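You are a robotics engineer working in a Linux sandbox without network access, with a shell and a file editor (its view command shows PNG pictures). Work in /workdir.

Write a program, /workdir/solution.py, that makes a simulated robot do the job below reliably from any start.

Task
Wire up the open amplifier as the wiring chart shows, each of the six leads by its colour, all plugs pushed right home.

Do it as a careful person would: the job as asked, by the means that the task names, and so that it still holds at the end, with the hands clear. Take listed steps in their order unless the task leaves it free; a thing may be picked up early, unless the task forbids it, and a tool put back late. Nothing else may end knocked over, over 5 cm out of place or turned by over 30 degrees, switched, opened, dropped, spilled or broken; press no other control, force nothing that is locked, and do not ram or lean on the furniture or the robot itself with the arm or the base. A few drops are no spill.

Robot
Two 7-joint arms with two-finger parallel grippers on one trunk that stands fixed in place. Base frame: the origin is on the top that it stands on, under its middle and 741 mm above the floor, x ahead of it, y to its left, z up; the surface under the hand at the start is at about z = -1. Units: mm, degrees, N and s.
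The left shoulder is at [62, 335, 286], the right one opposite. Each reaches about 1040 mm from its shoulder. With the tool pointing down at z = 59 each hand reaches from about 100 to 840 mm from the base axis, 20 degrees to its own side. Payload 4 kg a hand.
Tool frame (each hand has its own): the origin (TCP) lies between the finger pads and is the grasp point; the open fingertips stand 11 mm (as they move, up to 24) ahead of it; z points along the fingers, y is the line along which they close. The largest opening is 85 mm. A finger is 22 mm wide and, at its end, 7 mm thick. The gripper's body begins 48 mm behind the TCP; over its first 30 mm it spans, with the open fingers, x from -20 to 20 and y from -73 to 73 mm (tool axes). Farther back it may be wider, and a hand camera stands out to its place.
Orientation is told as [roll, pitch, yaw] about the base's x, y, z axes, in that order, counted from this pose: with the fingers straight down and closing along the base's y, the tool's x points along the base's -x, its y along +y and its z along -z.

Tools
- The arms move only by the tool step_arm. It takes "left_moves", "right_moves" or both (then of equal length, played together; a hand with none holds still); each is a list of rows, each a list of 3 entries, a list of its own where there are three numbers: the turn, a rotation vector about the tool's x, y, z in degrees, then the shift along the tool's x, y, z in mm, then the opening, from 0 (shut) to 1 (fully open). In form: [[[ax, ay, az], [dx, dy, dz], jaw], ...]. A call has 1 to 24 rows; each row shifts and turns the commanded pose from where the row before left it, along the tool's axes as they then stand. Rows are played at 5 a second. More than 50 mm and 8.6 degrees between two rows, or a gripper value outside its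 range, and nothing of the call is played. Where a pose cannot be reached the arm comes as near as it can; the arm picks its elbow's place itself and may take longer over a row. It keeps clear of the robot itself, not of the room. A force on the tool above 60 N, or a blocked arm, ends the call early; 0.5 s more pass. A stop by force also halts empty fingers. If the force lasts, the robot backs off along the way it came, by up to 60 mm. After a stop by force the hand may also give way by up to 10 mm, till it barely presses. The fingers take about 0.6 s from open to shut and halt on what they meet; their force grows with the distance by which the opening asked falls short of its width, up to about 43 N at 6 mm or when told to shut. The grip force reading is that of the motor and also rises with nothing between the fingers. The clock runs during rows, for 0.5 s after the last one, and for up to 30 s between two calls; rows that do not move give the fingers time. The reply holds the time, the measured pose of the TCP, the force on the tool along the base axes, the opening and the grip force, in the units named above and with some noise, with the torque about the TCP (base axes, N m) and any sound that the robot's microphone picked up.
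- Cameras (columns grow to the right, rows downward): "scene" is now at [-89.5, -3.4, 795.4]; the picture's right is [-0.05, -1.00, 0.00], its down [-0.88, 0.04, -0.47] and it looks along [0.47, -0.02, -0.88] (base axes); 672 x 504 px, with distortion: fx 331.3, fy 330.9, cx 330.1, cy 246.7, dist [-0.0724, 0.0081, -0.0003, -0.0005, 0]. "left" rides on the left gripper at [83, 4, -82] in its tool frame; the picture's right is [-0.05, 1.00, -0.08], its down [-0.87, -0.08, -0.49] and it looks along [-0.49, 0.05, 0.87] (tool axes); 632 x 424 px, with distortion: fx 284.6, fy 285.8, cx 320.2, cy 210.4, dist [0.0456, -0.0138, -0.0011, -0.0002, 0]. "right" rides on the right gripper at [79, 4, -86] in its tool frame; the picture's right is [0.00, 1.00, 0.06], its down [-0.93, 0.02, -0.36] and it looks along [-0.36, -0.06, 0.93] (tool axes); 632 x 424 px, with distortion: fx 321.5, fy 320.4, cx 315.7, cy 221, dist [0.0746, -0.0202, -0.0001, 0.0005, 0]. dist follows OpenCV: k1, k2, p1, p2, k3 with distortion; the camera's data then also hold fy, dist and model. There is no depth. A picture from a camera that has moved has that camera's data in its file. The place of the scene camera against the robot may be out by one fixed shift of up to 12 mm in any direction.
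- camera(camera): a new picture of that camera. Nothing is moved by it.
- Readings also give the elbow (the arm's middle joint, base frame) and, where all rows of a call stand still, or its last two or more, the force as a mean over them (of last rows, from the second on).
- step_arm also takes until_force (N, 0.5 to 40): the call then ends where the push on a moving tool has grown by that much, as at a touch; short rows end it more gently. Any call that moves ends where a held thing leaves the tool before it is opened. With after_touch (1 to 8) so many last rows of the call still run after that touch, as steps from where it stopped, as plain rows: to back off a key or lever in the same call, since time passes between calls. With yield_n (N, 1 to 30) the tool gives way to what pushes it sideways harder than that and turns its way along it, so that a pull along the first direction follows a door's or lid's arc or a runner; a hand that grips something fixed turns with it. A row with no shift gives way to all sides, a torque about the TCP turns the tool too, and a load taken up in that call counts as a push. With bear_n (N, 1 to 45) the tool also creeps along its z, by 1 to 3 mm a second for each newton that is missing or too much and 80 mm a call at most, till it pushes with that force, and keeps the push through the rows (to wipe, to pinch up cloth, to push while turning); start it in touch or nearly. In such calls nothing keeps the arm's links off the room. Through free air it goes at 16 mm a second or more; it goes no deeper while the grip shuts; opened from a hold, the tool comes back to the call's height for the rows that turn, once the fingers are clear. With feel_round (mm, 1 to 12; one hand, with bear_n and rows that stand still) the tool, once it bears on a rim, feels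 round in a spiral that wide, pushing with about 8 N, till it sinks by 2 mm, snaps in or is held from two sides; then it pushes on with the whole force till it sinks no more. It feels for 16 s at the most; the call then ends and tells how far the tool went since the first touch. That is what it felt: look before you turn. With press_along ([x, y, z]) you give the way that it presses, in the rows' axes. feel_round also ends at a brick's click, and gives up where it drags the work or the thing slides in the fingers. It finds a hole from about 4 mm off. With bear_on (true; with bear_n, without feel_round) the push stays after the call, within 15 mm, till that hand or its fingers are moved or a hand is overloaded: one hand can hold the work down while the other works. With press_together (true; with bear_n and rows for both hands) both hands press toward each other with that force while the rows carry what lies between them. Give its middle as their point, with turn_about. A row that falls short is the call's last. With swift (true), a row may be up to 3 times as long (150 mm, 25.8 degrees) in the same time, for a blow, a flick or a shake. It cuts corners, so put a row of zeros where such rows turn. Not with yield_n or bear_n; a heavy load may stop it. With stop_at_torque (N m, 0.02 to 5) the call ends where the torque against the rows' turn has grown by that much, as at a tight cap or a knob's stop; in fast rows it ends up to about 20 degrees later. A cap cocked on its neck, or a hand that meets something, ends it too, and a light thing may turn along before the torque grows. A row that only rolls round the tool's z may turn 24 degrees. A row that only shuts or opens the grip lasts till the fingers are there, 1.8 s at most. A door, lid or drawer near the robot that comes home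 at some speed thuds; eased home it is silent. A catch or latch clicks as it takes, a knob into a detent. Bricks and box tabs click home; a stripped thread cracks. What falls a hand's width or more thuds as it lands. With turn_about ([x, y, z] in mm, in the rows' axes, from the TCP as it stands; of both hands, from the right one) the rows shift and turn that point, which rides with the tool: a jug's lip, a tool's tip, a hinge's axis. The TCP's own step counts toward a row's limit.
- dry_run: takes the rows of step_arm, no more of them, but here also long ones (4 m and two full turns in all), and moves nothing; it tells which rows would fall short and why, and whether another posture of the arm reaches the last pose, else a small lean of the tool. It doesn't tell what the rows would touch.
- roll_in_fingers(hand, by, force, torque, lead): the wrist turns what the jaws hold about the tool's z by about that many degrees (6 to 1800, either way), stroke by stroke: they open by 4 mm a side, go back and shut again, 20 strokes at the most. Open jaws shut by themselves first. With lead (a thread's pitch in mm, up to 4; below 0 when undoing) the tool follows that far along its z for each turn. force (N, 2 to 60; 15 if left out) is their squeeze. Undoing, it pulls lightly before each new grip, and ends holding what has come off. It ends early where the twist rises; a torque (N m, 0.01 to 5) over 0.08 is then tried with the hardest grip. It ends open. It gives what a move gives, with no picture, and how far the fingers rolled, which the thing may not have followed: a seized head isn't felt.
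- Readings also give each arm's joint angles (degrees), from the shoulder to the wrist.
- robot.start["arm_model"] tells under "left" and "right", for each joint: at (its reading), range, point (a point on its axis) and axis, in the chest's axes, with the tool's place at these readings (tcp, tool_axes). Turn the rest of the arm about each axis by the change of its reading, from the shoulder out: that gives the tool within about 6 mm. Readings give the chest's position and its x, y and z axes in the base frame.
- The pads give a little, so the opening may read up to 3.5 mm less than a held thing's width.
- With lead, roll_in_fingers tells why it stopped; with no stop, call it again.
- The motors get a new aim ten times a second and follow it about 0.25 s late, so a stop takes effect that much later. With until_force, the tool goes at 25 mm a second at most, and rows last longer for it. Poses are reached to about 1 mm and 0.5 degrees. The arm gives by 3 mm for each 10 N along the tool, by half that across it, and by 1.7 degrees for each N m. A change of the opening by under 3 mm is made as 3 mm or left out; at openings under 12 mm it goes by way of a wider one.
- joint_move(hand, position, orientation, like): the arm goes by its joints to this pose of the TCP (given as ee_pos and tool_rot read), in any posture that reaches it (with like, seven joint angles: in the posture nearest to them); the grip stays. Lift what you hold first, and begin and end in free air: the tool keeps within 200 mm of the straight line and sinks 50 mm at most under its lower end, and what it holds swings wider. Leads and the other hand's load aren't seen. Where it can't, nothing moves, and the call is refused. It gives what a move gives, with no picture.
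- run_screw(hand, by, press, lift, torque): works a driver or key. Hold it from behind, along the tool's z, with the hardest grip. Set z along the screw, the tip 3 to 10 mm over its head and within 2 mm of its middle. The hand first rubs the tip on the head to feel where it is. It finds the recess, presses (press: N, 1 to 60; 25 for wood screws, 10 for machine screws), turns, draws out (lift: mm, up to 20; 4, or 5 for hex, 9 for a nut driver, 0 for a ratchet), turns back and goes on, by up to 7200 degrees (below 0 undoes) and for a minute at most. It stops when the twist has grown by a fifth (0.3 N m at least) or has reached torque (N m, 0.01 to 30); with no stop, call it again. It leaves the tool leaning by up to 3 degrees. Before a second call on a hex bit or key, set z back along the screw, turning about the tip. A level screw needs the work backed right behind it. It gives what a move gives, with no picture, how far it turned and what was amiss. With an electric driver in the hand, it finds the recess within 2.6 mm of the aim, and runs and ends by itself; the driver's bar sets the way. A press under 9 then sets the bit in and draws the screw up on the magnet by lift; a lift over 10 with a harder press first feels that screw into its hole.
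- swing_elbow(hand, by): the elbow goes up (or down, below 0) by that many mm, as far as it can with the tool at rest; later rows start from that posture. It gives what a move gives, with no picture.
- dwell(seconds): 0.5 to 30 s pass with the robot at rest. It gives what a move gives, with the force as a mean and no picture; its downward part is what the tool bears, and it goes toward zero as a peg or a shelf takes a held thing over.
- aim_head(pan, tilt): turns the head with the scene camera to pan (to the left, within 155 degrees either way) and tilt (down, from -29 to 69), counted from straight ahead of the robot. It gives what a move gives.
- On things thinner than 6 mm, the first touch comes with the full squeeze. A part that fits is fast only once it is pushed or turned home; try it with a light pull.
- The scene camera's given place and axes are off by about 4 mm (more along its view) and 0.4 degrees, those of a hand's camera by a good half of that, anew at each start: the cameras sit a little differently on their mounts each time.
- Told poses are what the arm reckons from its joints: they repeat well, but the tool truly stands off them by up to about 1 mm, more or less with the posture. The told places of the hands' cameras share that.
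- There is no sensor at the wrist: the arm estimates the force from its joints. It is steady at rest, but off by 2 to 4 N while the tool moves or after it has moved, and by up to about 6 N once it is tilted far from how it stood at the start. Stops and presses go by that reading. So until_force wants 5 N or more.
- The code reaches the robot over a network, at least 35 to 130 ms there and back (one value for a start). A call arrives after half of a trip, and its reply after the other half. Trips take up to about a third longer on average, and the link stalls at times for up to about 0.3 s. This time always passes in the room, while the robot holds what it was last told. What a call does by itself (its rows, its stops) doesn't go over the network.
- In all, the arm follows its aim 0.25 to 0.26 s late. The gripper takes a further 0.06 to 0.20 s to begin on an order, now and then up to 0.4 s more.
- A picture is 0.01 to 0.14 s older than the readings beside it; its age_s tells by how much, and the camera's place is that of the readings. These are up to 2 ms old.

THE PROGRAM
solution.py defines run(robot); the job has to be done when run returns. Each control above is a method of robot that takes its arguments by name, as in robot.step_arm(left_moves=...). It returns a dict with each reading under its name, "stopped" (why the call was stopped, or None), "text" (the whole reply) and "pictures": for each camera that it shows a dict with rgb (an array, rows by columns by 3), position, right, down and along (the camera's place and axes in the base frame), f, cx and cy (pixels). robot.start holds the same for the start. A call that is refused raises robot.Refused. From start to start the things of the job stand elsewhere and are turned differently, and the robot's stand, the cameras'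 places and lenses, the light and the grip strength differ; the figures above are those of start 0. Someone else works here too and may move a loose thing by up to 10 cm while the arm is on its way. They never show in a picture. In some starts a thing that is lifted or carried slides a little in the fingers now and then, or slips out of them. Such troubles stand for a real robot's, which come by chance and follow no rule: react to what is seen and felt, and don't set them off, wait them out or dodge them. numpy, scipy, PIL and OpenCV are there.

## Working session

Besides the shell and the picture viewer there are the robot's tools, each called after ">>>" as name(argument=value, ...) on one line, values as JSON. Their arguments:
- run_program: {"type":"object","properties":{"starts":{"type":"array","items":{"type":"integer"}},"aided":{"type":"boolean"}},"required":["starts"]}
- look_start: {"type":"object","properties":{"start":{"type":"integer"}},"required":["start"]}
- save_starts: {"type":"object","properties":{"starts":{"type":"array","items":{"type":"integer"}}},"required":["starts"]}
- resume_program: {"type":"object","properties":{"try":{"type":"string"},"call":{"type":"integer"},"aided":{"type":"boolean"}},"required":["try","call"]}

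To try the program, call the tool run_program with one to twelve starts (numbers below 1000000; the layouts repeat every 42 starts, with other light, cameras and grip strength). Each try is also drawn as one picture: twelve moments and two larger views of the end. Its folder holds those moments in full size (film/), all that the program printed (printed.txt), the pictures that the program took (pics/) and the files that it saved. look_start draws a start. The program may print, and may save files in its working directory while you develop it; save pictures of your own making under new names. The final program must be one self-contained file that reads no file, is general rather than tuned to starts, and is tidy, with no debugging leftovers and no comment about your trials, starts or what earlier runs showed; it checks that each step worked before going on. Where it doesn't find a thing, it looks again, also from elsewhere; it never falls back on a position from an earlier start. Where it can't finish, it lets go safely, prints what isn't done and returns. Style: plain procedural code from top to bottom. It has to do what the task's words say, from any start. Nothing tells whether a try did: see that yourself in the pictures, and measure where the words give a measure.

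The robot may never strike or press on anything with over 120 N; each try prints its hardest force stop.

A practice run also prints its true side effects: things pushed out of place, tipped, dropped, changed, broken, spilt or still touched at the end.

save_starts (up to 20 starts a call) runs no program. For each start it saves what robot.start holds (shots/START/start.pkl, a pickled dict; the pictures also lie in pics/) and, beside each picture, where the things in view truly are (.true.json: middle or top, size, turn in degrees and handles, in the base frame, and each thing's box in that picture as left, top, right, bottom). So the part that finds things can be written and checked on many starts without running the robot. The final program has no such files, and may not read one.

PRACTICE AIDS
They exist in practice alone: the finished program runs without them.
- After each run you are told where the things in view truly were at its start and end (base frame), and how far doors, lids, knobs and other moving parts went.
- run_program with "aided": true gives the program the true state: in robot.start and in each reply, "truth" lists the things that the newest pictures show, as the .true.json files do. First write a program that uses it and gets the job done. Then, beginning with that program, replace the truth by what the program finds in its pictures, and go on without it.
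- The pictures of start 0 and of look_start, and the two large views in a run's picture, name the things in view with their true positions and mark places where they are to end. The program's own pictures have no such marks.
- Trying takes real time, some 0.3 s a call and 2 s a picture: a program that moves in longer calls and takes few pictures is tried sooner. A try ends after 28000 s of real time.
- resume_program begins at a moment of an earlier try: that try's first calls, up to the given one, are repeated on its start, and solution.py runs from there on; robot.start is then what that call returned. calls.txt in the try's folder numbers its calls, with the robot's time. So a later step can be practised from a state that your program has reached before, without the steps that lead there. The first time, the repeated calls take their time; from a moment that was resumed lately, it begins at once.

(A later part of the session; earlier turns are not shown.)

```bash
cd /workdir && cat src/40_plan.py
```

```text
# ---------------------------------------------------------------- choosing grips and places

LEANS = np.array([35.0, 40.0, 45.0, 50.0, 55.0, 65.0, 75.0])
SIDES = np.radians(np.arange(0, 360, 10))
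WAYS = np.radians(np.arange(0, 360, 12))
# A plug that is taken this far askew turns straight between the pads.
SKEWS = (0.0, 0.22, -0.22, 0.44, -0.44)
LANDING_DISTANCES = (180.0, 210.0, 240.0)
# The first plug of a lead comes in this high over the sockets: low enough to leave the other one trailing far out.
TOW_HEIGHT = 42.0
# Nearer to the robot than this, the mast and the arms' bases leave a hand little room.
ROOMY_FROM = 160.0
# How far behind its face a plug is held: to be plugged in, and to be moved by its body, its nose or its cord.
GRIP_BACK, BODY_BACK, NOSE_BACK, CORD_BACK = 19.3, 12.5, 1.0, 39.0
AROUND_PLUG = grid(range(-44, 32, 4), range(-24, 25, 4)).reshape(-1, 2)


def opening(back=GRIP_BACK, play=4.5):
    return 2 * ((CORD_RADIUS if back == CORD_BACK else PLUG_RADIUS) * W.scale + play)


def grip_point(plug, back):
    """Where a plug is pinched.  Its cord sags below its axis."""
    return plug.face - back * W.scale * plug.axis - 2.5 * UP * (back == CORD_BACK)


def on_bench(xy):
    return at_height(xy, resting_height(0.0))


def open_sockets(colour):
    return [socket for socket in W.wiring[colour] if socket not in W.seated]


def anchor_of(colour):
    """The socket that a half-done lead hangs on, or None."""
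    return next((socket for socket in W.wiring[colour] if socket in W.seated), None)


def loose_plugs(colour):
    anchor = anchor_of(colour)
    plugs = [plug for plug in W.plugs if plug.colour == colour
             and (anchor is None or norm(plug.face - socket_top(anchor)) < CORD_LENGTH + 60)]
    return sorted(plugs, key=lambda plug: -plug.score)[:len(open_sockets(colour))]


def mate_within(plug, distance):
    """Whether the lead's other plug lies that close by, as it does where the cord is twisted."""
    return any(near is not plug and norm(middle_of(near) - middle_of(plug)) < distance
               for near in loose_plugs(plug.colour))


def crowding(hand, plug, p, R, gap):
    """The cost of the other plugs and cords that lie where the fingers come down."""
    tips = np.vstack([hand_points(hand, gap)[0], box_points((-11, 11), (-gap / 2, gap / 2), (14, FINGERTIP), 3)])
    tips = p[:, None] + tips @ np.swapaxes(R, 1, 2)
    low = tips[..., 2] < W.bench + 13
    ground = W.ground[cells(tips)]
    cost = 20 * (low & (ground > 0) & (ground != ground_code(plug.colour))).sum(1) / np.maximum(low.sum(1), 1)
    for near in (near for colour in TINTS for near in loose_plugs(colour) if near is not plug):
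        ends = near.face - np.array([[3], [PLUG_BODY - 1]]) * W.scale * near.axis
        room = segment_distance(at_height(tips, np.maximum(tips[..., 2] - 2, ends[:, 2].mean())), *ends).min(1)
        cost += np.where(room > 4.5, np.maximum(8.5 - room, 0), np.inf)
    return cost


def rate_picks(hand, plug, back, leans, flips, skew=0.0):
    """For ways to take hold of a plug: their postures, costs and the openings to come down with."""
    point = grip_point(plug, back)
    p, R = pick_pose(point, turn(UP, skew) @ plug.axis, leans, flips)
    gaps = np.array([opening(), opening(back, 2.5)]) + 16 * abs(skew)
    q, cost = rate_poses(hand, p, R, gaps[0])
    cost += 12 * max(1.68 - plug.score, 0) + 12 * abs(skew)
    crowded = np.array([crowding(hand, plug, p, R, gaps[0]), crowding(hand, plug, p, R, gaps[1]) + 1])
    tried = sum(3.0 * (np.abs(leans - lean) < 8) + 2 for who, where, lean in W.tried_grips
                if who == hand and norm(where - point) < 6)
    return q, cost + crowded.min(0) + tried, gaps[crowded.argmin(0)]


def seated_pose(top, side, lean):
    return grip_pose(top + GRIP_BACK * W.scale * UP, -UP, side, lean)


def rate_insertions(hand, socket, short=4.0):
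    """Postures and costs, by lean and side, of holding a plug in a socket, or no more than so far short of home."""
    leans, sides = grid(LEANS, SIDES).reshape(-1, 2).T
    q, cost = rate_poses(hand, *seated_pose(socket_top(socket), heading(sides), leans), opening(), short)
    cost += np.maximum(leans - 55, 0) / 6 + np.maximum(45 - leans, 0) / 12
    for away in socket_top(list(W.seated)) - socket_top(socket):
        hides_the_hole = (norm(away) < 70) & (norm(away - norm(away) * heading(sides)) < 13)
        cost += 3 * hides_the_hole
    cost += sum(2.0 * (heading(sides) @ side > 0.9) for who, where, side in W.tried_sides
                if (who, where) == (hand, socket))
    return q.reshape(len(LEANS), -1, 7), cost.reshape(len(LEANS), -1)


def rate_lies(middles, axes, onward):
    """The cost of taking a plug from each of some places on the bench, given what follows for each hand and lean."""
    points = middles - (GRIP_BACK - BODY_BACK) * W.scale * axes
    least = np.full(len(points), np.inf)
    for hand in HANDS:
        for k in np.argsort(onward[hand]):
            todo = np.flatnonzero(least > onward[hand][k] + 0.3)
            if len(todo):
                cost = rate_poses(hand, *pick_pose(points[todo], axes[todo], LEANS[k]), opening())[1]
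                least[todo] = np.minimum(least[todo], cost + onward[hand][k])
    return least


def ground_cost(colour, points):
    """How badly patches of points (the last axis but one) are taken up by other things."""
    ground = W.ground[cells(points)]
    blocked = ((W.heights[1][cells(points)] > 0) | (ground == FOREIGN)) & (off_case(points) > 14)
    return (15 * blocked + 30 * ((ground > 0) & (ground != ground_code(colour))) + (ground == UNSEEN)).mean(-1)


def rate_landings(colour, first, second):
    """The best places, counted from the first socket, to set down the lead's other plug, and their costs.
    From there its cord draws it in, and may hold it aslant where it climbs over the case's wall."""
    top = socket_top(first)
    ways, spans, twists, aslant = grid(WAYS, (140, 160, 180), (-0.4, 0.4), (0, 1)).reshape(-1, 4).T
    middles = top + W.scale * spans[:, None] * heading(ways + twists / 2)
    tilt = aslant * np.clip((105 - off_case(middles)) / 130, 0, 0.5)
    middles[:, 2] = resting_height(tilt)
    axes = np.cos(tilt)[:, None] * heading(ways + twists) - np.sin(tilt)[:, None] * UP
    W.seated[first] = colour
    update_heights()
    lies = rate_lies(middles, axes, {hand: rate_insertions(hand, second)[1].min(1) for hand in HANDS})
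    del W.seated[first]
    update_heights()

    def strip(start, end, half_width):
        return plug_points(top, heading(WAYS), grid(np.arange(start, end, 3),
                                                    np.arange(-half_width, half_width + 1, 3)).reshape(-1, 2))

    cost = ((np.minimum(lies, 12) + np.maximum(75 - off_case(middles), 0) / 12).reshape(len(WAYS), -1).mean(1)
            + 5 * np.isinf(lies).reshape(len(WAYS), -1).all(1)
            + ground_cost(colour, strip(110, 220, 36)) + 8 * (W.loops[cells(strip(10, 130, 9))] > 148 * W.scale).mean(1)
            + 10 * (W.heights[0][cells(strip(10, 200, 6))] > 68 * W.scale).any(1)
            + sum(5.0 * (heading(WAYS) @ unit(way) > 0.9) for where, way in W.tried_landings if where == first))
    cost = np.concatenate([cost + ground_cost(colour, strip(170, far + 35, 45)) * (far - 135) / 140 + (240 - far) / 50
                           for far in LANDING_DISTANCES])
    best = np.argsort(cost)[:24]
    return W.scale * np.vstack([far * heading(WAYS) for far in LANDING_DISTANCES])[best], cost[best]


def rate_tows(hand, p, R, landings):
    """The cost of the hand's way in from each landing to each pose at a socket, and by how much it has to swerve:
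    how far it is turned about the upright at the landing, to turn back as it comes in."""
    least, swerves = np.full((len(p), len(landings)), np.inf), np.zeros((len(p), len(landings)))
    for swerve in (0.0, 0.8, -0.8):
        cost = np.where(least > 4, 2.5 * abs(swerve), np.inf)
        for share, rise in ((0.85, TOW_HEIGHT), (1.0, 240), (0.55, TOW_HEIGHT), (0.25, TOW_HEIGHT)):
            i, j = np.nonzero(cost < least)
            on_way, turned = p[i] + share * landings[j] + rise * UP, turn(UP, share * swerve) @ R[i]
            tips, body, _ = hand_clearance(hand, on_way, turned, opening(play=0))
            cost[i, j] += (0.3 * postures(hand, on_way, turned)[1] + 0.4 * np.sqrt(depth_in_loops(hand, on_way, turned))
                           + np.where(np.minimum(tips, body) > 5, 0, np.inf))
        swerves[cost < least] = swerve
        least = np.minimum(least, cost)
    return least, swerves


def deliveries(colour):
    """For each hand and lean, the ways to put a plug of this lead into a socket."""
    sockets, anchor = open_sockets(colour), anchor_of(colour)
    found = {hand: [[] for _ in LEANS] for hand in HANDS}
    for socket in sockets:
        landings, landing_cost = rate_landings(colour, socket, sum(sockets) - socket) if anchor is None else ([None], 0)
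        for hand in HANDS:
            q, cost = rate_insertions(hand, socket)
            k, j = np.nonzero(np.isfinite(cost))
            sides = heading(SIDES[j])
            p, R = seated_pose(socket_top(socket), sides, LEANS[k])
            if anchor is None:
                extra, swerves = rate_tows(hand, p, R, landings)
                extra += landing_cost + 2.5 * np.maximum(sides @ unit(landings).T + 0.3, 0)
            else:
                extra = 3 * np.maximum(sides @ unit(socket_top(anchor) - socket_top(socket)), 0)[:, None]
                swerves = np.zeros_like(extra)
            for i in np.flatnonzero(np.isfinite(extra.min(1))):
                best = extra[i].argmin()
                found[hand][k[i]].append(SimpleNamespace(cost=cost[k[i], j[i]] + extra[i, best], socket=socket,
                                                         side=sides[i], lean=LEANS[k[i]], q=q[k[i], j[i]], R=R[i],
                                                         landing=landings[best], swerve=swerves[i, best]))
    return found


def ranked(options, q):
    """The cost of the best delivery from a posture, and those that come close to it, the cheapest first.
    A plug whose lead is already plugged in should be turned little."""
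    costs = [option.cost + np.abs(option.q - q).max() / (80 if option.landing is None else 160) for option in options]
    return min(costs), [options[i] for i in np.argsort(costs) if costs[i] < min(costs) + 4]


def cheapest(plans):
    return min((plan for plan in plans if plan and np.isfinite(plan.cost)), key=lambda plan: plan.cost, default=None)


def best_pick(colour, options):
    """The cheapest grip with which a plug of this lead goes straight into a socket, or None."""
    picks = []
    for plug, hand, skew in product(loose_plugs(colour), HANDS, SKEWS):
        q, cost, gap = rate_picks(hand, plug, GRIP_BACK, LEANS, 1.0, skew)
        for k in np.flatnonzero(np.isfinite(cost)):
            if options[hand][k]:
                least, onward = ranked(options[hand][k], q[k])
                picks.append(SimpleNamespace(kind="pick", cost=cost[k] + least, hand=hand, plug=plug, back=GRIP_BACK,
                                             lean=LEANS[k], flip=1.0, skew=skew, gap=gap[k], onward=onward))
    return cheapest(picks)


def best_grip(socket):
    """The cheapest way to get at a plug that stands in a socket, or None."""
    grips = []
    for hand in HANDS:
        cost = rate_insertions(hand, socket)[1]
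        k, j = np.unravel_index(cost.argmin(), cost.shape)
        side = heading(SIDES[j])
        grips.append(SimpleNamespace(cost=cost[k, j], hand=hand, socket=socket, side=side, lean=LEANS[k],
                                     R=seated_pose(socket_top(socket), side, LEANS[k])[1]))
    return cheapest(grips)


def best_pull(colour, surcharge):
    """The cheapest grip with which the one seated plug of a lead is pulled out and delivered anew, or None."""
    socket, pulls = anchor_of(colour), []
    del W.seated[socket]
    update_heights()
    options = deliveries(colour)
    for hand in HANDS:
        q, cost = rate_insertions(hand, socket, 0.0)
        for k, j in enumerate(cost.argmin(1)):
            if np.isfinite(cost[k, j]) and options[hand][k]:
                least, onward = ranked(options[hand][k], q[k, j])
                pulls.append(SimpleNamespace(kind="pull", cost=surcharge + cost[k, j] + least, hand=hand,
                                             socket=socket, side=heading(SIDES[j]), lean=LEANS[k], onward=onward))
    W.seated[socket] = colour
    update_heights()
    return cheapest(pulls)


def best_take_out(colour, blocked):
    """The cheapest way to lay one plug of a finished lead back on the bench, its cord clear of a socket; or None."""
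    pulls = []
    ways, twists = grid(WAYS, (-0.7, 0, 0.7)).reshape(-1, 2).T
    for socket in W.wiring[colour]:
        del W.seated[socket]
        update_heights()
        anchor = socket_top(anchor_of(colour))
        points, axes = on_bench(anchor + 155 * W.scale * heading(ways)), heading(ways + twists)
        room = (ground_cost(colour, plug_points(points, axes, AROUND_PLUG)) + np.maximum(50 - off_case(points), 0) / 4
                + 6 * (heading(ways) @ unit(socket_top(blocked) - anchor) > 0.9) + np.abs(twists))
        for hand in HANDS:
            q, cost = rate_insertions(hand, socket)
            for k, j in enumerate(cost.argmin(1)):
                p, R = pick_pose(points, axes, LEANS[k])
                end_q, total = rate_poses(hand, p, R, opening())
                total += cost[k, j] + room + np.abs(end_q - q[k, j]).max(1) / 80
                targets = [(p[i], R[i], end_q[i]) for i in np.argsort(total)[:8] if np.isfinite(total[i])]
                pulls.append(SimpleNamespace(cost=total.min(), hand=hand, socket=socket, side=heading(SIDES[j]),
                                             lean=LEANS[k], onward=targets))
        W.seated[socket] = colour
    update_heights()
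    return cheapest(pulls)


def rate_new_lies(plug, options):
    """Places and axes near a plug to which it may be moved, with the cost of going on from there."""
    anchor = anchor_of(plug.colour)
    yaws = np.radians(np.arange(0, 360, 20))
    xy = grid(np.arange(-275, 276, 25), np.arange(-275, 276, 25)).reshape(-1, 2)
    xy = plug.face[:2] + xy[norm(xy) <= 275]
    lane = np.linspace(middle_of(plug)[:2], xy, 40, axis=1)
    xy = xy[(W.heights[0][cells(lane[:, 6:])] < 30).all(1) & (W.ground[cells(xy)] >= BARE) & (off_case(xy) > 35)]
    middles, axes = on_bench(np.repeat(xy, len(yaws), 0)), heading(np.tile(yaws, len(xy)))
    cost = norm(middles - plug.face) / 250 + np.maximum(ROOMY_FROM - middles[:, 0], 0) / 25
    cost += ground_cost(plug.colour, plug_points(middles, axes, AROUND_PLUG))
    for near in (near for near in loose_plugs(plug.colour) if near is not plug):
        span = middles - middle_of(near)
        cost += np.maximum(150 - norm(span), 0) / 20 + 0.5 * (1 - (unit(span) * axes).sum(1))
    if anchor is not None:
        span = (middles - 20 * axes - socket_top(anchor)) * [1, 1, 0]
        bend = 1 - (unit(span) * axes).sum(1)
        cost += np.where(27 + np.hypot(norm(span), 80) + 25 * bend < CORD_LENGTH * W.scale, bend, np.inf)
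    onward = {hand: np.array([min((option.cost for option in by_lean), default=np.inf) for by_lean in options[hand]])
              for hand in HANDS}
    ok = cost < 8
    lies = np.full(len(middles), np.inf)
    lies[ok] = rate_lies(middles[ok], axes[ok], onward)
    capped = np.minimum(lies, lies.min(initial=99) + 8).reshape(-1, len(yaws))
    return middles, axes, cost + 0.5 * lies + 0.25 * (np.roll(capped, 1, 1) + np.roll(capped, -1, 1)).ravel()


def best_move(colour, options, surcharge):
    """The cheapest way to lay a plug of this lead where it can be taken for its socket, or None."""
    moves = []
    leans, flips = grid((-20, 0, 25, 45), (1, -1)).reshape(-1, 2).T
    leans = leans * flips
    for plug in loose_plugs(colour):
        middles, axes, onward = rate_new_lies(plug, options)
        best = [i for i in np.argsort(onward)[:150] if np.isfinite(onward[i])]
        grips = {BODY_BACK: 0.0, NOSE_BACK: 1.5, CORD_BACK: 8.0 if mate_within(plug, 30) else 3.0}
        for hand, back in ((hand, back) for hand in HANDS for back in grips if best):
            q, cost, gap = rate_picks(hand, plug, back, leans, flips)
            for k in np.flatnonzero(np.isfinite(cost)):
                p, R = pick_pose(middles[best] - (back - BODY_BACK) * W.scale * axes[best], axes[best], leans[k], flips[k])
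                end_q, total = rate_poses(hand, p, R, opening())
                total += cost[k] + onward[best] + np.abs(end_q - q[k]).max(1) / 90 + grips[back]
                targets = [(p[i], R[i], end_q[i]) for i in np.argsort(total)[:5] if np.isfinite(total[i])]
                if targets:
                    moves.append(SimpleNamespace(kind="move", cost=surcharge + total.min(), hand=hand, plug=plug,
                                                 back=back, lean=leans[k], flip=flips[k], skew=0.0, gap=gap[k],
                                                 onward=targets))
    return cheapest(moves)


def cord_stretches(colour):
    """Middles and directions of the places where a lead's cord has been seen to run alone and fairly straight."""
    pieces, _ = ndimage.label((W.ground == ground_code(colour)) & (W.heights[1] == 0), np.ones((3, 3)))
    cord = MAP_XY[(np.bincount(pieces.ravel()) > 60)[pieces] & (pieces > 0)]
    stretches = []
    for point in cord:
        near = cord[norm(cord - point) < 14]
        spread, ways = np.linalg.eigh(np.cov(near.T))
        if spread[0] < 4 and spread[1] > 45 and all(norm(point - done[0]) > 10 for done in stretches):
            stretches.append((near.mean(0), ways[:, 1]))
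    middles, ways = np.reshape(stretches, (-1, 2, 2)).transpose(1, 0, 2)
    return at_height(middles, W.bench + CORD_RADIUS), at_height(ways, 0.0)


def best_drag(colour, surcharge):
    """The cheapest way to take a loose lead and draw it out into the open, or None.
    It is taken by its cord, or askew by a plug, which then turns between the pads."""
    drags = []
    leans, flips = grid((-45, -25, 0, 25, 45), (1, -1)).reshape(-1, 2).T
    ways, spans = grid(WAYS, (130, 180, 230, 280)).reshape(-1, 2).T
    pulls = spans[:, None] * heading(ways)
    holds_at = [(SimpleNamespace(colour=colour), point, axis, opening()) for point, axis in zip(*cord_stretches(colour))]
    holds_at += [(plug, middle_of(plug), axis, opening(play=14)) for plug in loose_plugs(colour)
                 for axis in turn(UP, (-0.9, -0.45, 0.45, 0.9)) @ unit(plug.axis * [1, 1, 0])]
    for part, point, axis, gap in holds_at:
        ends = point + pulls
        trail = plug_points(ends, heading(ways), grid(range(-130, 20, 5), range(-25, 26, 5)).reshape(-1, 2))
        lane = plug_points(np.linspace(point, ends, 50, axis=1)[:, 5:], heading(ways)[:, None], grid([0], (-12, 0, 12))[0])
        room = (spans / 150 + ground_cost(colour, trail) + ground_cost(colour, lane).mean(1)
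                + np.maximum(ROOMY_FROM + 20 - trail[..., 0], 0).mean(1) / 12
                + np.maximum(70 - off_case(trail), 0).mean(1) / 6
                + np.where((W.heights[0][cells(lane)] > 0).any((1, 2)) | (W.ground[cells(ends)] < BARE), np.inf, 0))
        for plug, radius in ((plug, radius) for plug in loose_plugs(colour) for radius in (20, 40)):
            room += ground_cost(colour, (middle_of(plug) + pulls)[:, None] + radius * heading(WAYS))
        best = np.argsort(room)[:12]
        extra = (min([norm(middle_of(plug) - point) for plug in loose_plugs(colour)] + [100]) / 50
                 + sum(3.0 for _, where, _ in W.tried_grips if norm(where - point) < 12))
        for hand in HANDS:
            p, R = pick_pose(point, axis, leans, flips)
            q, cost = rate_poses(hand, p, R, gap)
            cost += crowding(hand, part, p, R, gap) + np.abs(leans) / 20 + extra
            for k in (k for k in np.argsort(cost)[:2] if np.isfinite(cost[k])):
                end_q, total = rate_poses(hand, p[k] + pulls[best] + 10 * UP, np.tile(R[k], (len(best), 1, 1)), opening())
                total += cost[k] + room[best] + np.where(np.abs(end_q - q[k]).max(1) < 110, 0, np.inf)
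                path = np.linspace(0, pulls[best[total.argmin()]], 9) + 14 * UP
                drags.append(SimpleNamespace(kind="drag", cost=surcharge + total.min(), hand=hand, point=point, p=p[k],
                                             R=R[k], gap=gap, path=path))
    return cheapest(drags)


def best_turn_over(colour, cord):
    """The cheapest way to take a finished lead's loop by a stretch of its cord that is over a socket, and to swing it
    over its two plugs to their other side; or None."""
    point = at_height(cord.mean(0), max(cord[:, 2].mean() - 5, socket_top(0)[2] + GRIP_DEPTH - 0.3))
    axis = at_height(np.linalg.eigh(np.cov(cord[:, :2].T))[1][:, 1], 0.0)
    a, b = from_amp(SOCKETS[list(W.wiring[colour])], SOCKET_HEIGHT + PLUG_BODY + PLUG_SLEEVE)
    hinge = a + (point - a) @ unit(b - a) * unit(b - a)
    angles = np.radians(np.arange(10, 171, 20))[:, None]
    arc = hinge + max(norm(point - hinge), 35) * (np.cos(angles) * unit((point - hinge) * [1, 1, 0]) + np.sin(angles) * UP)
    leans, flips = grid((-35, -20, 0, 20, 35), (1, -1)).reshape(-1, 2).T
    p, R = pick_pose(point, axis, leans, flips)
    gap, drags = opening(CORD_BACK, 6), []
    for hand in HANDS:
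        q, cost = rate_poses(hand, p, R, gap, 1.0)
        for step in arc[::4] - point:
            on_way, effort = postures(hand, p + step, R)
            cost += np.where(np.abs(on_way - q).max(1) < 60, effort / 3, np.inf)
        cost += np.abs(leans) / 15
        k = cost.argmin()
        drags.append(SimpleNamespace(cost=cost[k], hand=hand, point=point, p=p[k], R=R[k], gap=gap, path=arc - point))
    return cheapest(drags)


def least_cost(options):
    return min((option.cost for hand in HANDS for by_lean in options[hand] for option in by_lean), default=40.0)


def best_step(colour):
    """The cheapest thing to do next with a lead, or None; and by how much it is dearer than the delivery alone.
    The longer a lead has been worked on in vain, the sooner it is laid out anew; but no drag takes a twist out."""
    options, vain = deliveries(colour), W.vain_steps[colour]
    least, step = least_cost(options), best_pick(colour, options)
    for_moving, for_laying_out = 6 + vain.count("move") ** 2, 10 - 1.5 * len(vain)
    if anchor_of(colour) is not None:
        for_laying_out -= 8 * vain.count("pinch")
    elif any(mate_within(plug, 30) for plug in loose_plugs(colour)):
        for_laying_out += 6
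    if step is None or step.cost > least + for_moving + 1:
        step = cheapest([step, best_move(colour, options, for_moving)])
    if step is None or step.cost > least + for_laying_out + 4:
        step = cheapest([step, best_drag(colour, least + for_laying_out) if anchor_of(colour) is None
                         else best_pull(colour, for_laying_out + 5)])
    return step, step.cost - least if step else np.inf


def wiring_order():
    """The order of the leads in which the finished ones stand least in the way, chosen from the last one back."""
    def effort(colour, finished):
        W.seated = {socket: done for done in finished for socket in W.wiring[done]}
        W.ground = np.where(np.isin(ground, [ground_code(done) for done in finished]), BARE, ground)
        update_heights()
        return least_cost(deliveries(colour)) ** 2

    ground, colours = W.ground, []
    if_first = {colour: effort(colour, []) for colour in W.wiring}
    while if_first:
        colours.insert(0, min(if_first, key=lambda colour: effort(colour, set(if_first) - {colour}) - if_first[colour]))
        del if_first[colours[0]]
    W.seated, W.ground = {}, ground
    update_heights()
    return colours
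```

```bash
cd /workdir && head -c 29000 src/50_job.py
```

```text
# ---------------------------------------------------------------- handling the plugs

# Where the pin is tried, from the expected middle of the hole: (toward the hand, along the line of the fingers).
PROBES = ((0, 0), (2.6, 0), (-2.6, 0), (1.3, 2.3), (-1.3, -2.3), (1.3, -2.3), (-1.3, 2.3),
          (5.2, 0), (-5.2, 0), (0, 4.6), (0, -4.6))
# The hardest push with a pinched plug, which would slide between the pads, and on a plug's back end.
GRIP_PUSH, SHOULDER_PUSH = 21.0, 32.0
# A plug with a cord caught under it seldom snaps up to the first of these pushes, and never up to the second.
WARY_PUSH, GENTLE_PUSH = 26.0, 19.0
# A plug that has yet to snap is held at least this far out by its socket's detent, unless it rests on something soft.
DETENT_HEIGHT = 1.6
# A plug that leans in its hole jams, so a push on its back end is tried from these offsets toward the hand.
WIGGLES = (0.0, 3.5, -3.0)
WIDEST_GAP = 1.3
PAD_CORNER = np.array([PAD_HALF_WIDTH, 0.0, FINGERTIP])
# A plug that stands in a socket can be taken this much deeper than one on the bench.
DEEPER = 4.0


def holds(hand, back=GRIP_BACK):
    gap = W.reading[hand + "_finger_gap"]
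    return W.gap[hand] == 0 and (0.7 < gap < 9 if back == CORD_BACK else abs(gap - opening(play=0)) < 1.7)


def let_go(hand):
    set_gap(hand, max(opening(), W.reading[hand + "_finger_gap"] + 6 * (W.gap[hand] == 0)))
    withdraw(hand)


def forget_lead(colour, last_seen):
    """Takes a lead that has been carried off out of the maps, and notes where to look for it."""
    W.ground[W.ground == ground_code(colour)] = BARE
    W.plugs = [plug for plug in W.plugs if plug.colour != colour]
    W.last_seen[colour], W.vain_steps[colour] = last_seen, []


def close_on(hand, p, R):
    """Comes down to a pose at the bench and shuts the fingers, unless they meet something on the way."""
    on_the_bench = tip_height(p, R) < 1.8
    if come_down(hand, p, R, (28, 15)):
        follow(hand, [(p - 5 * UP * on_the_bench, R)], 4.0, until_force=6)
        short = measured_pose(hand)[0][2] - p[2]
        if short < 2.5:
            shift(hand, UP * (0.8 if on_the_bench else -short))
            set_gap(hand, 0.0)


def take_up(pick):
    """Closes the fingers on a plug that lies on the bench.  Gives the place of its face in the tool's frame, or None."""
    hand, askew = pick.hand, turn(UP, pick.skew)
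    W.tried_grips.append((hand, grip_point(pick.plug, pick.back), pick.lean))
    p, R = pick_pose(grip_point(pick.plug, pick.back), askew @ pick.plug.axis, pick.lean, pick.flip)
    set_gap(hand, opening())
    plug = go_to(hand, stand_off(p, R), R) and refine_plug([take(hand)], pick.plug, 6)
    if not plug:
        W.plugs = [plug for plug in W.plugs if plug is not pick.plug]
        W.last_seen[pick.plug.colour] = middle_of(pick.plug)
        return None
    if pick.gap != W.gap[hand]:
        set_gap(hand, pick.gap)
    point = grip_point(plug, pick.back)
    close_on(hand, *pick_pose(point, askew @ plug.axis, pick.lean, pick.flip))
    if holds(hand, pick.back):
        p, R = measured_pose(hand)
        return (point + askew @ (plug.face - point) - p) @ R * [1, 0, 1]
    let_go(hand)
    return None


def put_down(hand, p, R):
    follow(hand, [(p - 3 * UP, R)], 4.0, until_force=6)
    let_go(hand)


def plan_laying(hand, face, lifts, targets):
    """Poses that take a held plug up by the first lift, and over to the first target, that the arm can make; or None.
    A lift is a run of rises with their shares of the turn."""
    p, R = measured_pose(hand)
    for lift, (end_p, end_R, end_q) in ((lift, target) for lift in lifts for target in targets):
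        here, there = p + R @ face, end_p + end_R @ face
        stations = [(here + rise * W.scale * UP, share) for rise, share in ((0, 0), (25, 0)) + lift]
        stations += [(at_height(there, here[2] + min(lift[-1][0], 90)), 1), (there + 10 * UP, 1)]
        poses = plan_carry(hand, face, stations, end_q, end_R)
        if poses:
            return poses
    return None


def lay_down(hand, colour, poses):
    """Carries a plug along poses and sets it on the bench under the last; if it snags, back where it came from."""
    p, R = measured_pose(hand)
    passed = feel_along(hand, poses)
    if passed == len(poses):
        p, R = poses[-1][0] - 10 * UP, poses[-1][1]
    else:
        follow(hand, poses[passed::-1], 25.0)
    W.ground[W.ground == ground_code(colour)] = BARE
    W.last_seen[colour] = p
    put_down(hand, p, R)


def move_plug(move):
    """Lays a plug in a better place.  A twisted lead is first lifted until it hangs, so that the twist falls out."""
    face = take_up(move)
    if face is not None:
        lifts = [((HANG_LENGTH, 0.5), (0.85 * HANG_LENGTH, 0.8))] * mate_within(move.plug, 60)
        lifts += [((90, 0.1),), ((50, 0.1),)]
        poses = plan_laying(move.hand, face, lifts, move.onward)
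        if poses:
            lay_down(move.hand, move.plug.colour, poses)
        else:
            let_go(move.hand)


def drag_lead(colour, drag):
    """Takes hold of a lead and draws it along a path."""
    hand, p, R = drag.hand, drag.p, drag.R
    W.tried_grips.append((hand, drag.point, 0.0))
    set_gap(hand, drag.gap)
    if go_to(hand, stand_off(p, R), R):
        close_on(hand, p, R)
        if holds(hand) or holds(hand, CORD_BACK):
            feel_along(hand, [(p + step, R) for step in drag.path])
            forget_lead(colour, measured_pose(hand)[0] - 70 * unit(drag.path[-1]))
        let_go(hand)


def route_to_socket(here, option, lead_in):
    """The stations of a plug's face from where it is to a point over its socket.

    The first plug of a lead goes so high that the other one hangs clear, covering the distance lead_in as it rises.
    It keeps that plug outside the case, sets it down at the landing and tows it in from there.
    """
    top = socket_top(option.socket)
    if option.landing is None:
        return ((here, 0), (here + 20 * UP, 0), (at_height(0.85 * here + 0.15 * top, top[2] + 65), 0.25),
                (at_height(0.5 * here + 0.5 * top, top[2] + 85), 0.85), (top + 10 * option.side + 62 * UP, 1))
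    hang, way = top + option.landing, unit(option.landing)
    corners = []
    if off_case(np.linspace(here, hang, 30)[4:-4]).min() == 0 and off_case(here) > 0:
        corners = [from_amp((-CASE_HALF[0] - 45, np.clip(to_amp(end)[1], -CASE_HALF[1] - 30, CASE_HALF[1] + 30)), 0)
                   for end in (here, hang)]
    plan = at_height([here] + corners + [hang], 0.0)
    plan[0] += lead_in * unit(at_height(W.amp_middle, 0.0) - plan[0])
    under = cells(np.linspace(plan[:-1], plan[1:], 30))
    plan[:, 2] = W.bench + HANG_LENGTH * W.scale + np.clip(np.maximum(W.heights[2][under], W.loops[under]).max(), 30, 130)
    gone = np.r_[0, np.cumsum(norm(np.diff(plan, axis=0)))]
    return ([(here, 0), (here + 40 * UP, 0)] + list(zip(plan, 0.3 + 0.5 * gone / gone[-1]))
            + [(at_height(hang, W.bench + 0.85 * HANG_LENGTH * W.scale), 0.93), (hang - 30 * way + TOW_HEIGHT * UP, 1),
               (top + 15 * way + TOW_HEIGHT * UP, 1)])


def plan_delivery(hand, face, options):
    """The first of some deliveries that the arm can make from where it holds a plug, with its poses; or None."""
    p, R = measured_pose(hand)
    for option in options[:6] + options[6:40:3]:
        for lead_in in (0, 70):
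            stations = route_to_socket(p + R @ face, option, lead_in)
            option.poses = plan_carry(hand, face, stations, option.q, option.R, option.swerve)
            if option.poses:
                return option
    return None


def sight_socket(sightings, socket):
    """The top of a socket as the hand's camera has seen it from close by."""
    def misses(x):
        return np.concatenate([x / (2.0, 2.0, 1.3)] + [
            (hole_misses(view, holes, x) / [[0.35 if hole[0] == socket else 1.2] for hole in holes]).ravel()
            for view, holes in sightings if holes])

    return socket_top(socket) + least_squares(misses, np.zeros(3), loss="soft_l1", f_scale=2.0).x


def level(hand):
    return measured_pose(hand)[0][2]


def touch_down(hand, most):
    """Goes down until the hand bears lightly on something, by so many millimetres at the most.  Gives its level."""
    shift(hand, -most * UP, 1.5, until_force=6)
    shift(hand, -2 * UP)
    return level(hand)


def bear_on(hand, spot, force):
    """One small step toward a downward force.  The hand keeps over a spot, unless that takes a great sideways force.
    Gives the force reached."""
    load = force_on(hand) - W.idle_force
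    strain = max(norm(load[:2]) - 6 - load[2] / 4, 0) * unit(load[:2])
    sideways = 0.7 * (spot - measured_pose(hand)[0])[:2] + 0.4 * strain
    moved = shift(hand, at_height(sideways, -np.clip((force - load[2]) / 2.2, -12, 0.9 + force / 25)))
    return force_on(hand)[2] - W.idle_force[2] if moved else force


def bear_down(hand, spot, most, lowest):
    """Pushes down until a force or a level is reached, or a snap has come."""
    for _ in range(24):
        if "snap" in W.sounds or level(hand) < lowest or bear_on(hand, spot, most + 3) > most:
            break


def ease_off(hand, spot, force=0.0):
    for _ in range(5):
        if bear_on(hand, spot, force) < force + 4 and norm((spot - measured_pose(hand)[0])[:2]) < 1.2:
            break


def press(hand, most, lowest, offsets=(0.0,)):
    """Pushes on a plug whose pin is in its hole, from one offset after another, until it snaps.  Tells whether it has."""
    start = measured_pose(hand)[0]
    for offset in offsets:
        if np.any(offset) and "snap" not in W.sounds and level(hand) > lowest:
            ease_off(hand, start + offset, 12)
        bear_down(hand, start + offset, most, lowest)
    return heard("snap")


def meets_detent(hand, spot, lowest):
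    """Whether a pin that has sunk is held up or snaps above a level, as one that has gone over the socket's edge isn't."""
    bear_down(hand, spot, 6, lowest)
    return "snap" in W.sounds or level(hand) > lowest


def feel_for_hole(hand, face, option):
    """Sets the pin of the held plug into a socket's hole, where it sinks lower than on the flat beside it.
    Gives the socket's top and the place that the hand will have when the plug is home; or None."""
    socket, R = option.socket, option.R
    pin = W.scale * (13 if socket in JACK_SOCKETS else 9) * UP
    sightings = []
    for aside, rise in ((0, 22), (5, 12)):
        view = take(hand)
        sightings.append((view, find_holes(view, 7)))
        top = sight_socket(sightings, socket)
        touch = top + pin - R @ face
        if not come_down(hand, touch + aside * R[:, 1], R, (rise,)):
            return None
    if not any(holes for _, holes in sightings):
        return None
    heard("snap")
    flat = touch_down(hand, 16)
    for along, across in PROBES if -7 < flat - touch[2] < 10 else ():
        aside = along * option.side + across * R[:, 1]
        spot = at_height(touch + aside, flat)
        in_place = shift(hand, (flat + 9 - level(hand)) * UP) and come_down(hand, spot, R, (4, 2.5))
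        W.idle_force = force_on(hand)
        if not (in_place and come_down(hand, spot, R, (-3.5,)) and holds(hand)):
            return None
        for sunk, force in ((0.7, 12), (1.6, 18)):
            if level(hand) < flat - sunk:
                bear_down(hand, spot, force, flat - 2.8)
        if level(hand) < flat - 2.8 and (norm(aside) < 4 or meets_detent(hand, spot, flat - pin[2] + 1)):
            return top + aside / 2, spot - pin
        flat = max(flat, level(hand) - 0.3)
    return None


def press_shoulder(hand, top, option, snapped, most):
    """Pushes a plug that stands in its socket right home by its back end, with the pads' corners on both sides of the
    cord.  That gives more force than the grip does.  Tells whether it has snapped by now."""
    home = top + PLUG_BODY * W.scale * UP - option.R @ PAD_CORNER + (min(option.lean, 55) - 46) / 10 * option.side
    set_gap(hand, opening())
    if feel_along(hand, [(home + 17 * UP, option.R)]) and come_down(hand, home, option.R, (13, 10)):
        W.idle_force = force_on(hand)
        set_gap(hand, 5.5)
        if touch_down(hand, 14) > home[2] - 3:
            snapped = snapped or press(hand, most, home[2] - 3.5, np.outer(WIGGLES, option.side))
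        if snapped:
            bear_down(hand, measured_pose(hand)[0], SHOULDER_PUSH - 2, home[2] - 7)
        ease_off(hand, measured_pose(hand)[0])
    return snapped


def take_standing(hand, top, grip):
    """Closes the open fingers on a plug that stands in a socket."""
    p, R = seated_pose(top - DEEPER * grip.side, grip.side, grip.lean)
    if follow(hand, [(p - 12 * R[:, 2] + 4 * UP, R)], 16.0) and follow(hand, [(p, R)], until_force=9):
        set_gap(hand, 0.0)
    return holds(hand)


def pull_out(hand, socket, snapped):
    """Draws a plug up out of its socket, gently and then with a tug, and tells whether it has come out in the fingers.
    Until one that has snapped in pops or the hole shows, the amplifier hangs on it and has to be set down again."""
    (p, R), pops = measured_pose(hand), W.sounds.count("pop")
    for rise, stride in ((24, 3.0), (30, 15.0), (36, 36.0)):
        for _ in range(3):
            if level(hand) < p[2] + 18:
                follow(hand, [(p + rise * UP, R)], stride)
        if not snapped or W.sounds.count("pop") > pops or not holds(hand) or find_holes(take(hand), 4, [socket]):
            return holds(hand)
        follow(hand, [(p + 2 * UP, R)], 3.0)
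    return False


def gap_shows(hand, colour, top):
    """Whether a gap shows under a plug from each of three heights, as a cord that passes in front of it would not."""
    p, R = measured_pose(hand)
    for next_rise in (12, 24, 0):
        if gap_under_plug(take(hand), colour, top) < WIDEST_GAP:
            return False
        feel_along(hand, [(p + next_rise * UP, R)])
    return True


def push_home(hand, colour, face, option):
    """Pushes a plug into its socket until it has snapped and no gap shows under it, or else takes it out again."""
    found = feel_for_hole(hand, face, option)
    if found is None:
        return False
    top, home = found
    snapped = press(hand, GRIP_PUSH, home[2])
    at_detent = level(hand) > home[2] + DETENT_HEIGHT
    ease_off(hand, measured_pose(hand)[0])
    astray = measured_pose(hand)[0] - home
    snapped |= heard("snap")
    if not snapped and (astray[2] < -3 or norm(astray[:2]) > 4):
        return False
    doubts, pops = W.doubted.count(option.socket), W.sounds.count("pop")
    most = WARY_PUSH if option.landing is None and doubts < 2 else SHOULDER_PUSH
    snapped = press_shoulder(hand, top, option, snapped, most if at_detent or doubts > 3 else GENTLE_PUSH)
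    set_gap(hand, opening())
    stays = snapped and W.sounds.count("pop") == pops
    if stays and (doubts > 3 or not gap_shows(hand, colour, top)):
        return True
    W.doubted.append(option.socket)
    W.vain_steps[colour] += ["pinch"] * bool(snapped or not at_detent)
    is_out = take_standing(hand, top + 2 * UP, option) and pull_out(hand, option.socket, stays)
    return stays and not is_out and W.sounds.count("pop") == pops


def stand_aside(hand, colour, face, mate):
    """Brings an upright plug down to a free spot of the bench, with its mate a little way ahead of the hand."""
    p, R = measured_pose(hand)
    here = p + R @ face
    ways, heights = grid(WAYS, (16, 30, 50, 80)).reshape(-1, 2).T
    spots = at_height(mate + 80 * heading(ways), W.bench + heights)
    q, cost = rate_poses(hand, spots - R @ face, np.tile(R, (len(spots), 1, 1)), opening())
    cost += (heights / 8 + ground_cost(colour, spots[:, None] + 25 * heading(WAYS))
             + np.maximum(80 - off_case(spots), 0) / 8 + np.maximum(ROOMY_FROM - spots[:, 0], 0) / 25
             + 8 * np.maximum(heading(ways) @ R[:, 2], 0))
    for i in (i for i in np.argsort(cost)[:12] if np.isfinite(cost[i])):
        poses = plan_carry(hand, face, ((here, 0), (at_height(spots[i], here[2]), 1), (spots[i], 1)), q[i], R)
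        if poses:
            feel_along(hand, poses)
            return


def deliver(hand, colour, face, option):
    """Takes a held plug to a socket, pushes it home and lets go.  Failing that, lays it on the bench."""
    p, R = measured_pose(hand)
    first = option.landing is not None
    mate = socket_top(option.socket) + (170 * unit(option.landing) if first else 0)
    passed = feel_along(hand, option.poses)
    arrived = passed == len(option.poses)
    if arrived and holds(hand) and push_home(hand, colour, face, option):
        W.seated[option.socket] = colour
        W.tried_landings += [(option.socket, option.landing)] * first
        update_heights()
        forget_lead(colour, mate)
        return let_go(hand)
    W.tried_sides.append((hand, option.socket, option.side))
    if not holds(hand):
        forget_lead(colour, mate)
    else:
        way_back = [(measured_pose(hand)[0] + 24 * UP, option.R)] * arrived + option.poses[:max(passed - 1, 1)][::-1]
        if arrived and first:
            feel_along(hand, way_back[:6])
            stand_aside(hand, colour, face, mate)
            forget_lead(colour, mate)
        elif feel_along(hand, way_back) == len(way_back):
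            return put_down(hand, p, R)
    let_go(hand)


def plug_in(pick):
    face = take_up(pick)
    if face is not None:
        option = plan_delivery(pick.hand, face, pick.onward)
        if option:
            deliver(pick.hand, pick.plug.colour, face, option)
        else:
            let_go(pick.hand)


def come_up_to(grip):
    """Brings the open hand near to a plug that stands in a socket.  Gives the socket's top as seen from there, or None."""
    W.tried_sides.append((grip.hand, grip.socket, grip.side))
    p, R = seated_pose(socket_top(grip.socket), grip.side, grip.lean)
    set_gap(grip.hand, opening())
    if not go_to(grip.hand, stand_off(p, R), R):
        return None
    view = take(grip.hand)
    return sight_socket([(view, find_holes(view, 7))], grip.socket)


def unplug(colour, pull):
    """Pulls out a plug and lays it on the bench.  If its mate is loose, it is delivered anew instead, which lays that
    one out afresh."""
    hand, socket, top = pull.hand, pull.socket, come_up_to(pull)
    if top is None:
        return
    pops = W.sounds.count("pop")
    del W.seated[socket]
    update_heights()
    if take_standing(hand, top, pull):
        p, R = measured_pose(hand)
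        face = (top - p) @ R * [1, 0, 1]
        if anchor_of(colour) is None:
            option = plan_delivery(hand, face, pull.onward)
            if option and pull_out(hand, socket, True):
                return deliver(hand, colour, face, option)
        else:
            poses = plan_laying(hand, face, [((70, 0.1),)], pull.onward)
            if poses and pull_out(hand, socket, True):
                return lay_down(hand, colour, poses)
    if W.sounds.count("pop") == pops:
        W.seated[socket] = colour
        update_heights()
    let_go(hand)


def press_stray_plug(colour, socket):
    """Pushes home a plug that has been left standing loosely in its socket."""
    grip = best_grip(socket)
    top = grip and come_up_to(grip)
    if top is not None:
        heard("snap")
        if press_shoulder(grip.hand, top, grip, False, SHOULDER_PUSH):
            W.seated[socket] = colour
            update_heights()
            forget_lead(colour, W.last_seen.get(colour, top))
        let_go(grip.hand)


# ---------------------------------------------------------------- keeping track

# Places on the bench, in the amplifier's measure, from which the leads are looked for.
LOOKOUTS = (((60, -290), "right"), ((-130, -270), "right"), ((-210, -70), "right"),
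            ((-210, 70), "left"), ((-130, 270), "left"), ((70, 290), "left"))


def working_hand():
    return max(HANDS, key=lambda hand: np.abs(joints(hand) - rest_posture(hand)).max())


def look_down(hand, point, distance):
    return go_and_look(hand, point, distance) or go_and_look(other(hand), point, distance)


def search_amp():
    """Looks round for the amplifier with the head, the arms out of the way."""
    for hand in HANDS:
        rest(hand)
    for pan in (0, 25, -25):
        order(W.robot.aim_head, pan=pan, tilt=60)
        if spot_amp(take("scene")):
            return True
    return False


def sockets_seen(view):
    """How many sockets a picture shows where they are expected, empty or with their plugs."""
    return len(find_holes(view, 6)) + sum(plug_shows(view, socket) for socket in W.seated)


def follow_amp(view):
    """Finds the amplifier's place anew if a picture from above shows that it has moved.  Gives the latest picture."""
    places = [(W.amp_middle, W.amp_yaw)]
    if sockets_seen(view) < 6 and (spot_amp(view) or search_amp()):
        places.append((W.amp_middle, W.amp_yaw))
        update_heights()
        view = look_down(view.camera, from_amp((-20, 0), 70), 300) or view
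    fits = []
    for place, searches in [(place, (16, 5)) for place in places] + [(places[0], ())]:
        W.amp_middle, W.amp_yaw = place
        for search in searches:
            holes = find_holes(view, search)
            if holes and np.median(norm(hole_misses(view, holes, 0))) > 2:
                fit_amp([(view, holes)], False)
        fits.append((sockets_seen(view), W.amp_middle, W.amp_yaw))
    _, W.amp_middle, W.amp_yaw = max(fits, key=lambda fit: fit[0])
    update_heights()
    return view


def views_around(socket):
    """Pictures of a socket from one side after another, each taken when it is asked for."""
    return filter(None, (go_and_look(working_hand(), socket_top(socket) + 42 * UP, 250, 0.45 * way - UP)
                         for way in heading(np.radians([0, 90, -90, 180]))))


def plug_is_gone(socket):
    """Whether a socket, looked at from several sides, never shows its plug."""
    blanks = 0
    for view in views_around(socket):
        if plug_shows(view, socket):
            return False
        blanks += sockets_seen(view) > 5
    return blanks > 1


def plug_is_left(socket):
    """Whether a socket that should be empty shows a plug, and never its hole."""
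    if find_holes(W.top_view, 4, [socket]):
        return False
    shown = 0
    for view in views_around(socket):
        if find_holes(view, 4, [socket]):
            return False
        shown += plug_shows(view, socket)
    return shown > 1


def inspect_amp():
    """Strikes off the plugs that are no longer in their sockets, looking closely after a pop and at the end."""
    view = look_down(working_hand(), from_amp((-20, 0), 70), 300)
    if view:
        view = W.top_view = follow_amp(view)
        closely = heard("pop") or len(W.seated) == len(SOCKETS)
        for socket in list(W.seated):
            # From straight above, glare can make an empty socket look like a white plug.
            doubtful = closely and (W.seated[socket] == "white" or not plug_shows(view, socket))
            if find_holes(view, 4, [socket]) or doubtful and plug_is_gone(socket):
                forget_lead(W.seated.pop(socket), socket_top(socket))
        update_heights()


def take_stock(colour):
    """Inspects the amplifier after work on a lead, and finishes off a plug that has stayed behind in a socket."""
    inspect_amp()
    for socket in 2 * W.wiring[colour]:
        if socket not in W.seated and any(where == socket for _, where, _ in W.tried_sides) and plug_is_left(socket):
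            press_stray_plug(colour, socket)
            inspect_amp()


def cord_over(socket, colour, reach=7.3):
    """Points of a lead's loop that lies or hangs over an empty socket, where a plug would pinch it; or None.
    They are those that have its colour from above and from all sides."""
    places = grid(range(-int(reach) - 6, int(reach) + 7), range(-int(reach) - 6, int(reach) + 7))
    places = places[norm(places) < reach + 6]
    space = from_amp(SOCKETS[socket] + places, SOCKET_HEIGHT) + np.arange(1, 28, 2)[:, None, None] * UP
    cord = True
    for view in chain([W.top_view], views_around(socket)):
        cord &= likeness(view, *sample(view, space), colour, 1.0) > (0.5 if view is W.top_view else 0.3)
        if (cord & (norm(places) < reach)).sum() < 12:
            return None
    return space[cord]


def clear_sockets(colour):
    """Turns over the loops of finished leads that are in the way at the sockets of this one."""
    for socket, lead in 2 * list(product(open_sockets(colour), W.wiring)):
        if lead != "white" and not open_sockets(lead) and W.turned_over.count((socket, lead)) < 3:
            cord = cord_over(socket, lead)
            drag = cord is not None and best_turn_over(lead, cord)
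            if drag:
                W.turned_over.append((socket, lead))
                drag_lead(lead, drag)
                inspect_amp()


def next_step(colour):
    """Takes a fresh look at a lead's loose plugs, from one place after another, until they are all measured or there is
    a good way to go on.  Gives the best thing to do, or None."""
    guess = best_pick(colour, deliveries(colour)) if loose_plugs(colour) and colour not in W.last_seen else None
    spots = [middle_of(plug) for plug in sorted(loose_plugs(colour), key=lambda plug: not guess or plug is not guess.plug)]
    if len(spots) == 2 and norm(spots[0] - spots[1]) < 130:
        spots = [np.mean(spots, 0)]
    if colour in W.last_seen:
        spots.insert(0, W.last_seen.pop(colour))
    close = [(guess.hand if guess else working_hand(), on_bench(spot), far) for far in (230, 350) for spot in spots]
    wide = [(who, from_amp(place, PLUG_RADIUS), 340) for place, who in LOOKOUTS]
    wide.sort(key=lambda look: norm(look[1] - (spots + [socket_top(W.wiring[colour][0])])[0]))
    step = None
    for look in close + wide[:3 if anchor_of(colour) is not None else None]:
        views = [look_down(*look)]
        if not views[0]:
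            continue
        survey(views[0])
        update_heights()
        fresh = [plug for plug in loose_plugs(colour) if plug.view is views[0]]
        measured = list(filter(None, [measure_plug(views[0].camera, plug, views) for plug in fresh]))
        W.plugs = [plug for plug in W.plugs if all(plug is not old for old in fresh)] + measured
        if measured:
            second_try = step is not None
            step, effort = best_step(colour)
            if effort < 13 or len(measured) == len(open_sockets(colour)) or second_try:
                return step
    return best_step(colour)[0]


def wire_lead(colour):
    """Works on one lead until it is done, or for as long as there is something to try."""
    clear_sockets(colour)
    for _ in range(14):
        step = next_step(colour) if open_sockets(colour) else None
        if step is None:
            return
        W.vain_steps[colour].append(step.kind)
        if step.kind == "move":
            move_plug(step)
        elif step.kind == "drag":
            drag_lead(colour, step)
        elif step.kind == "pick":
            plug_in(step)
        else:
            unplug(colour, step)
        if step.kind in ("pick", "pull"):
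            take_stock(colour)
            clear_sockets(colour)


# ---------------------------------------------------------------- the job

def set_up(robot):
    vars(W).clear()
    W.robot, W.reading, W.sounds, W.random = robot, robot.start, "", np.random.default_rng(0)
    W.arm = {hand: arm_model(robot.start, hand) for hand in HANDS}
    W.gap = dict.fromkeys(HANDS, FULL_GAP)
    W.camera_fix = {camera: np.zeros(6) for camera in HANDS + ("scene",)}
    W.white = dict.fromkeys(HANDS, np.array([1.05, 1.03, 0.92]))
    W.camera_mount = {hand: (robot.start["pictures"][hand]["position"] - measured_pose(hand)[0]) @ measured_pose(hand)[1]
                      for hand in HANDS}
    W.scale, W.bench, W.wiring, W.seated = 1.0, -3.0, None, {}
    W.plugs, W.last_seen, W.tried_grips, W.tried_sides, W.tried_landings, W.doubted = [], {}, [], [], [], []
    W.vain_steps = {colour: [] for colour in TINTS}
    W.heights, W.loops = [np.full(MAP_XY.shape[:2], 200.0)] * 3, np.zeros(MAP_XY.shape[:2])
    W.clutter = np.zeros(MAP_XY.shape[:2], bool)
    W.ground = np.full(MAP_XY.shape[:2], UNSEEN, np.int8)


def study_bench():
    """Measures the amplifier with both hands' cameras, reads the chart and maps the leads."""
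    if not (spot_amp(as_view("scene", W.robot.start["pictures"]["scene"])) or search_amp()):
        return False
    W.chart = SimpleNamespace(foot=W.amp_middle + [125, 0], yaw=0.0, scale=1.5, lean=np.radians(30))
    update_heights()
    sightings, views = [], []
    for hand in HANDS:
        way = 1 if hand == "left" else -1
        colours = []
        for across, distance, yaw in ((0, 300, 0), (-60 * way, 240, way * np.pi / 2), (60 * way, 240, -way * np.pi / 2)):
            view = go_and_look(hand, from_amp((-20, across), SOCKET_HEIGHT + 5), distance, (0, -across / 120, -1), yaw)
            for search in (20, 5):
  
```

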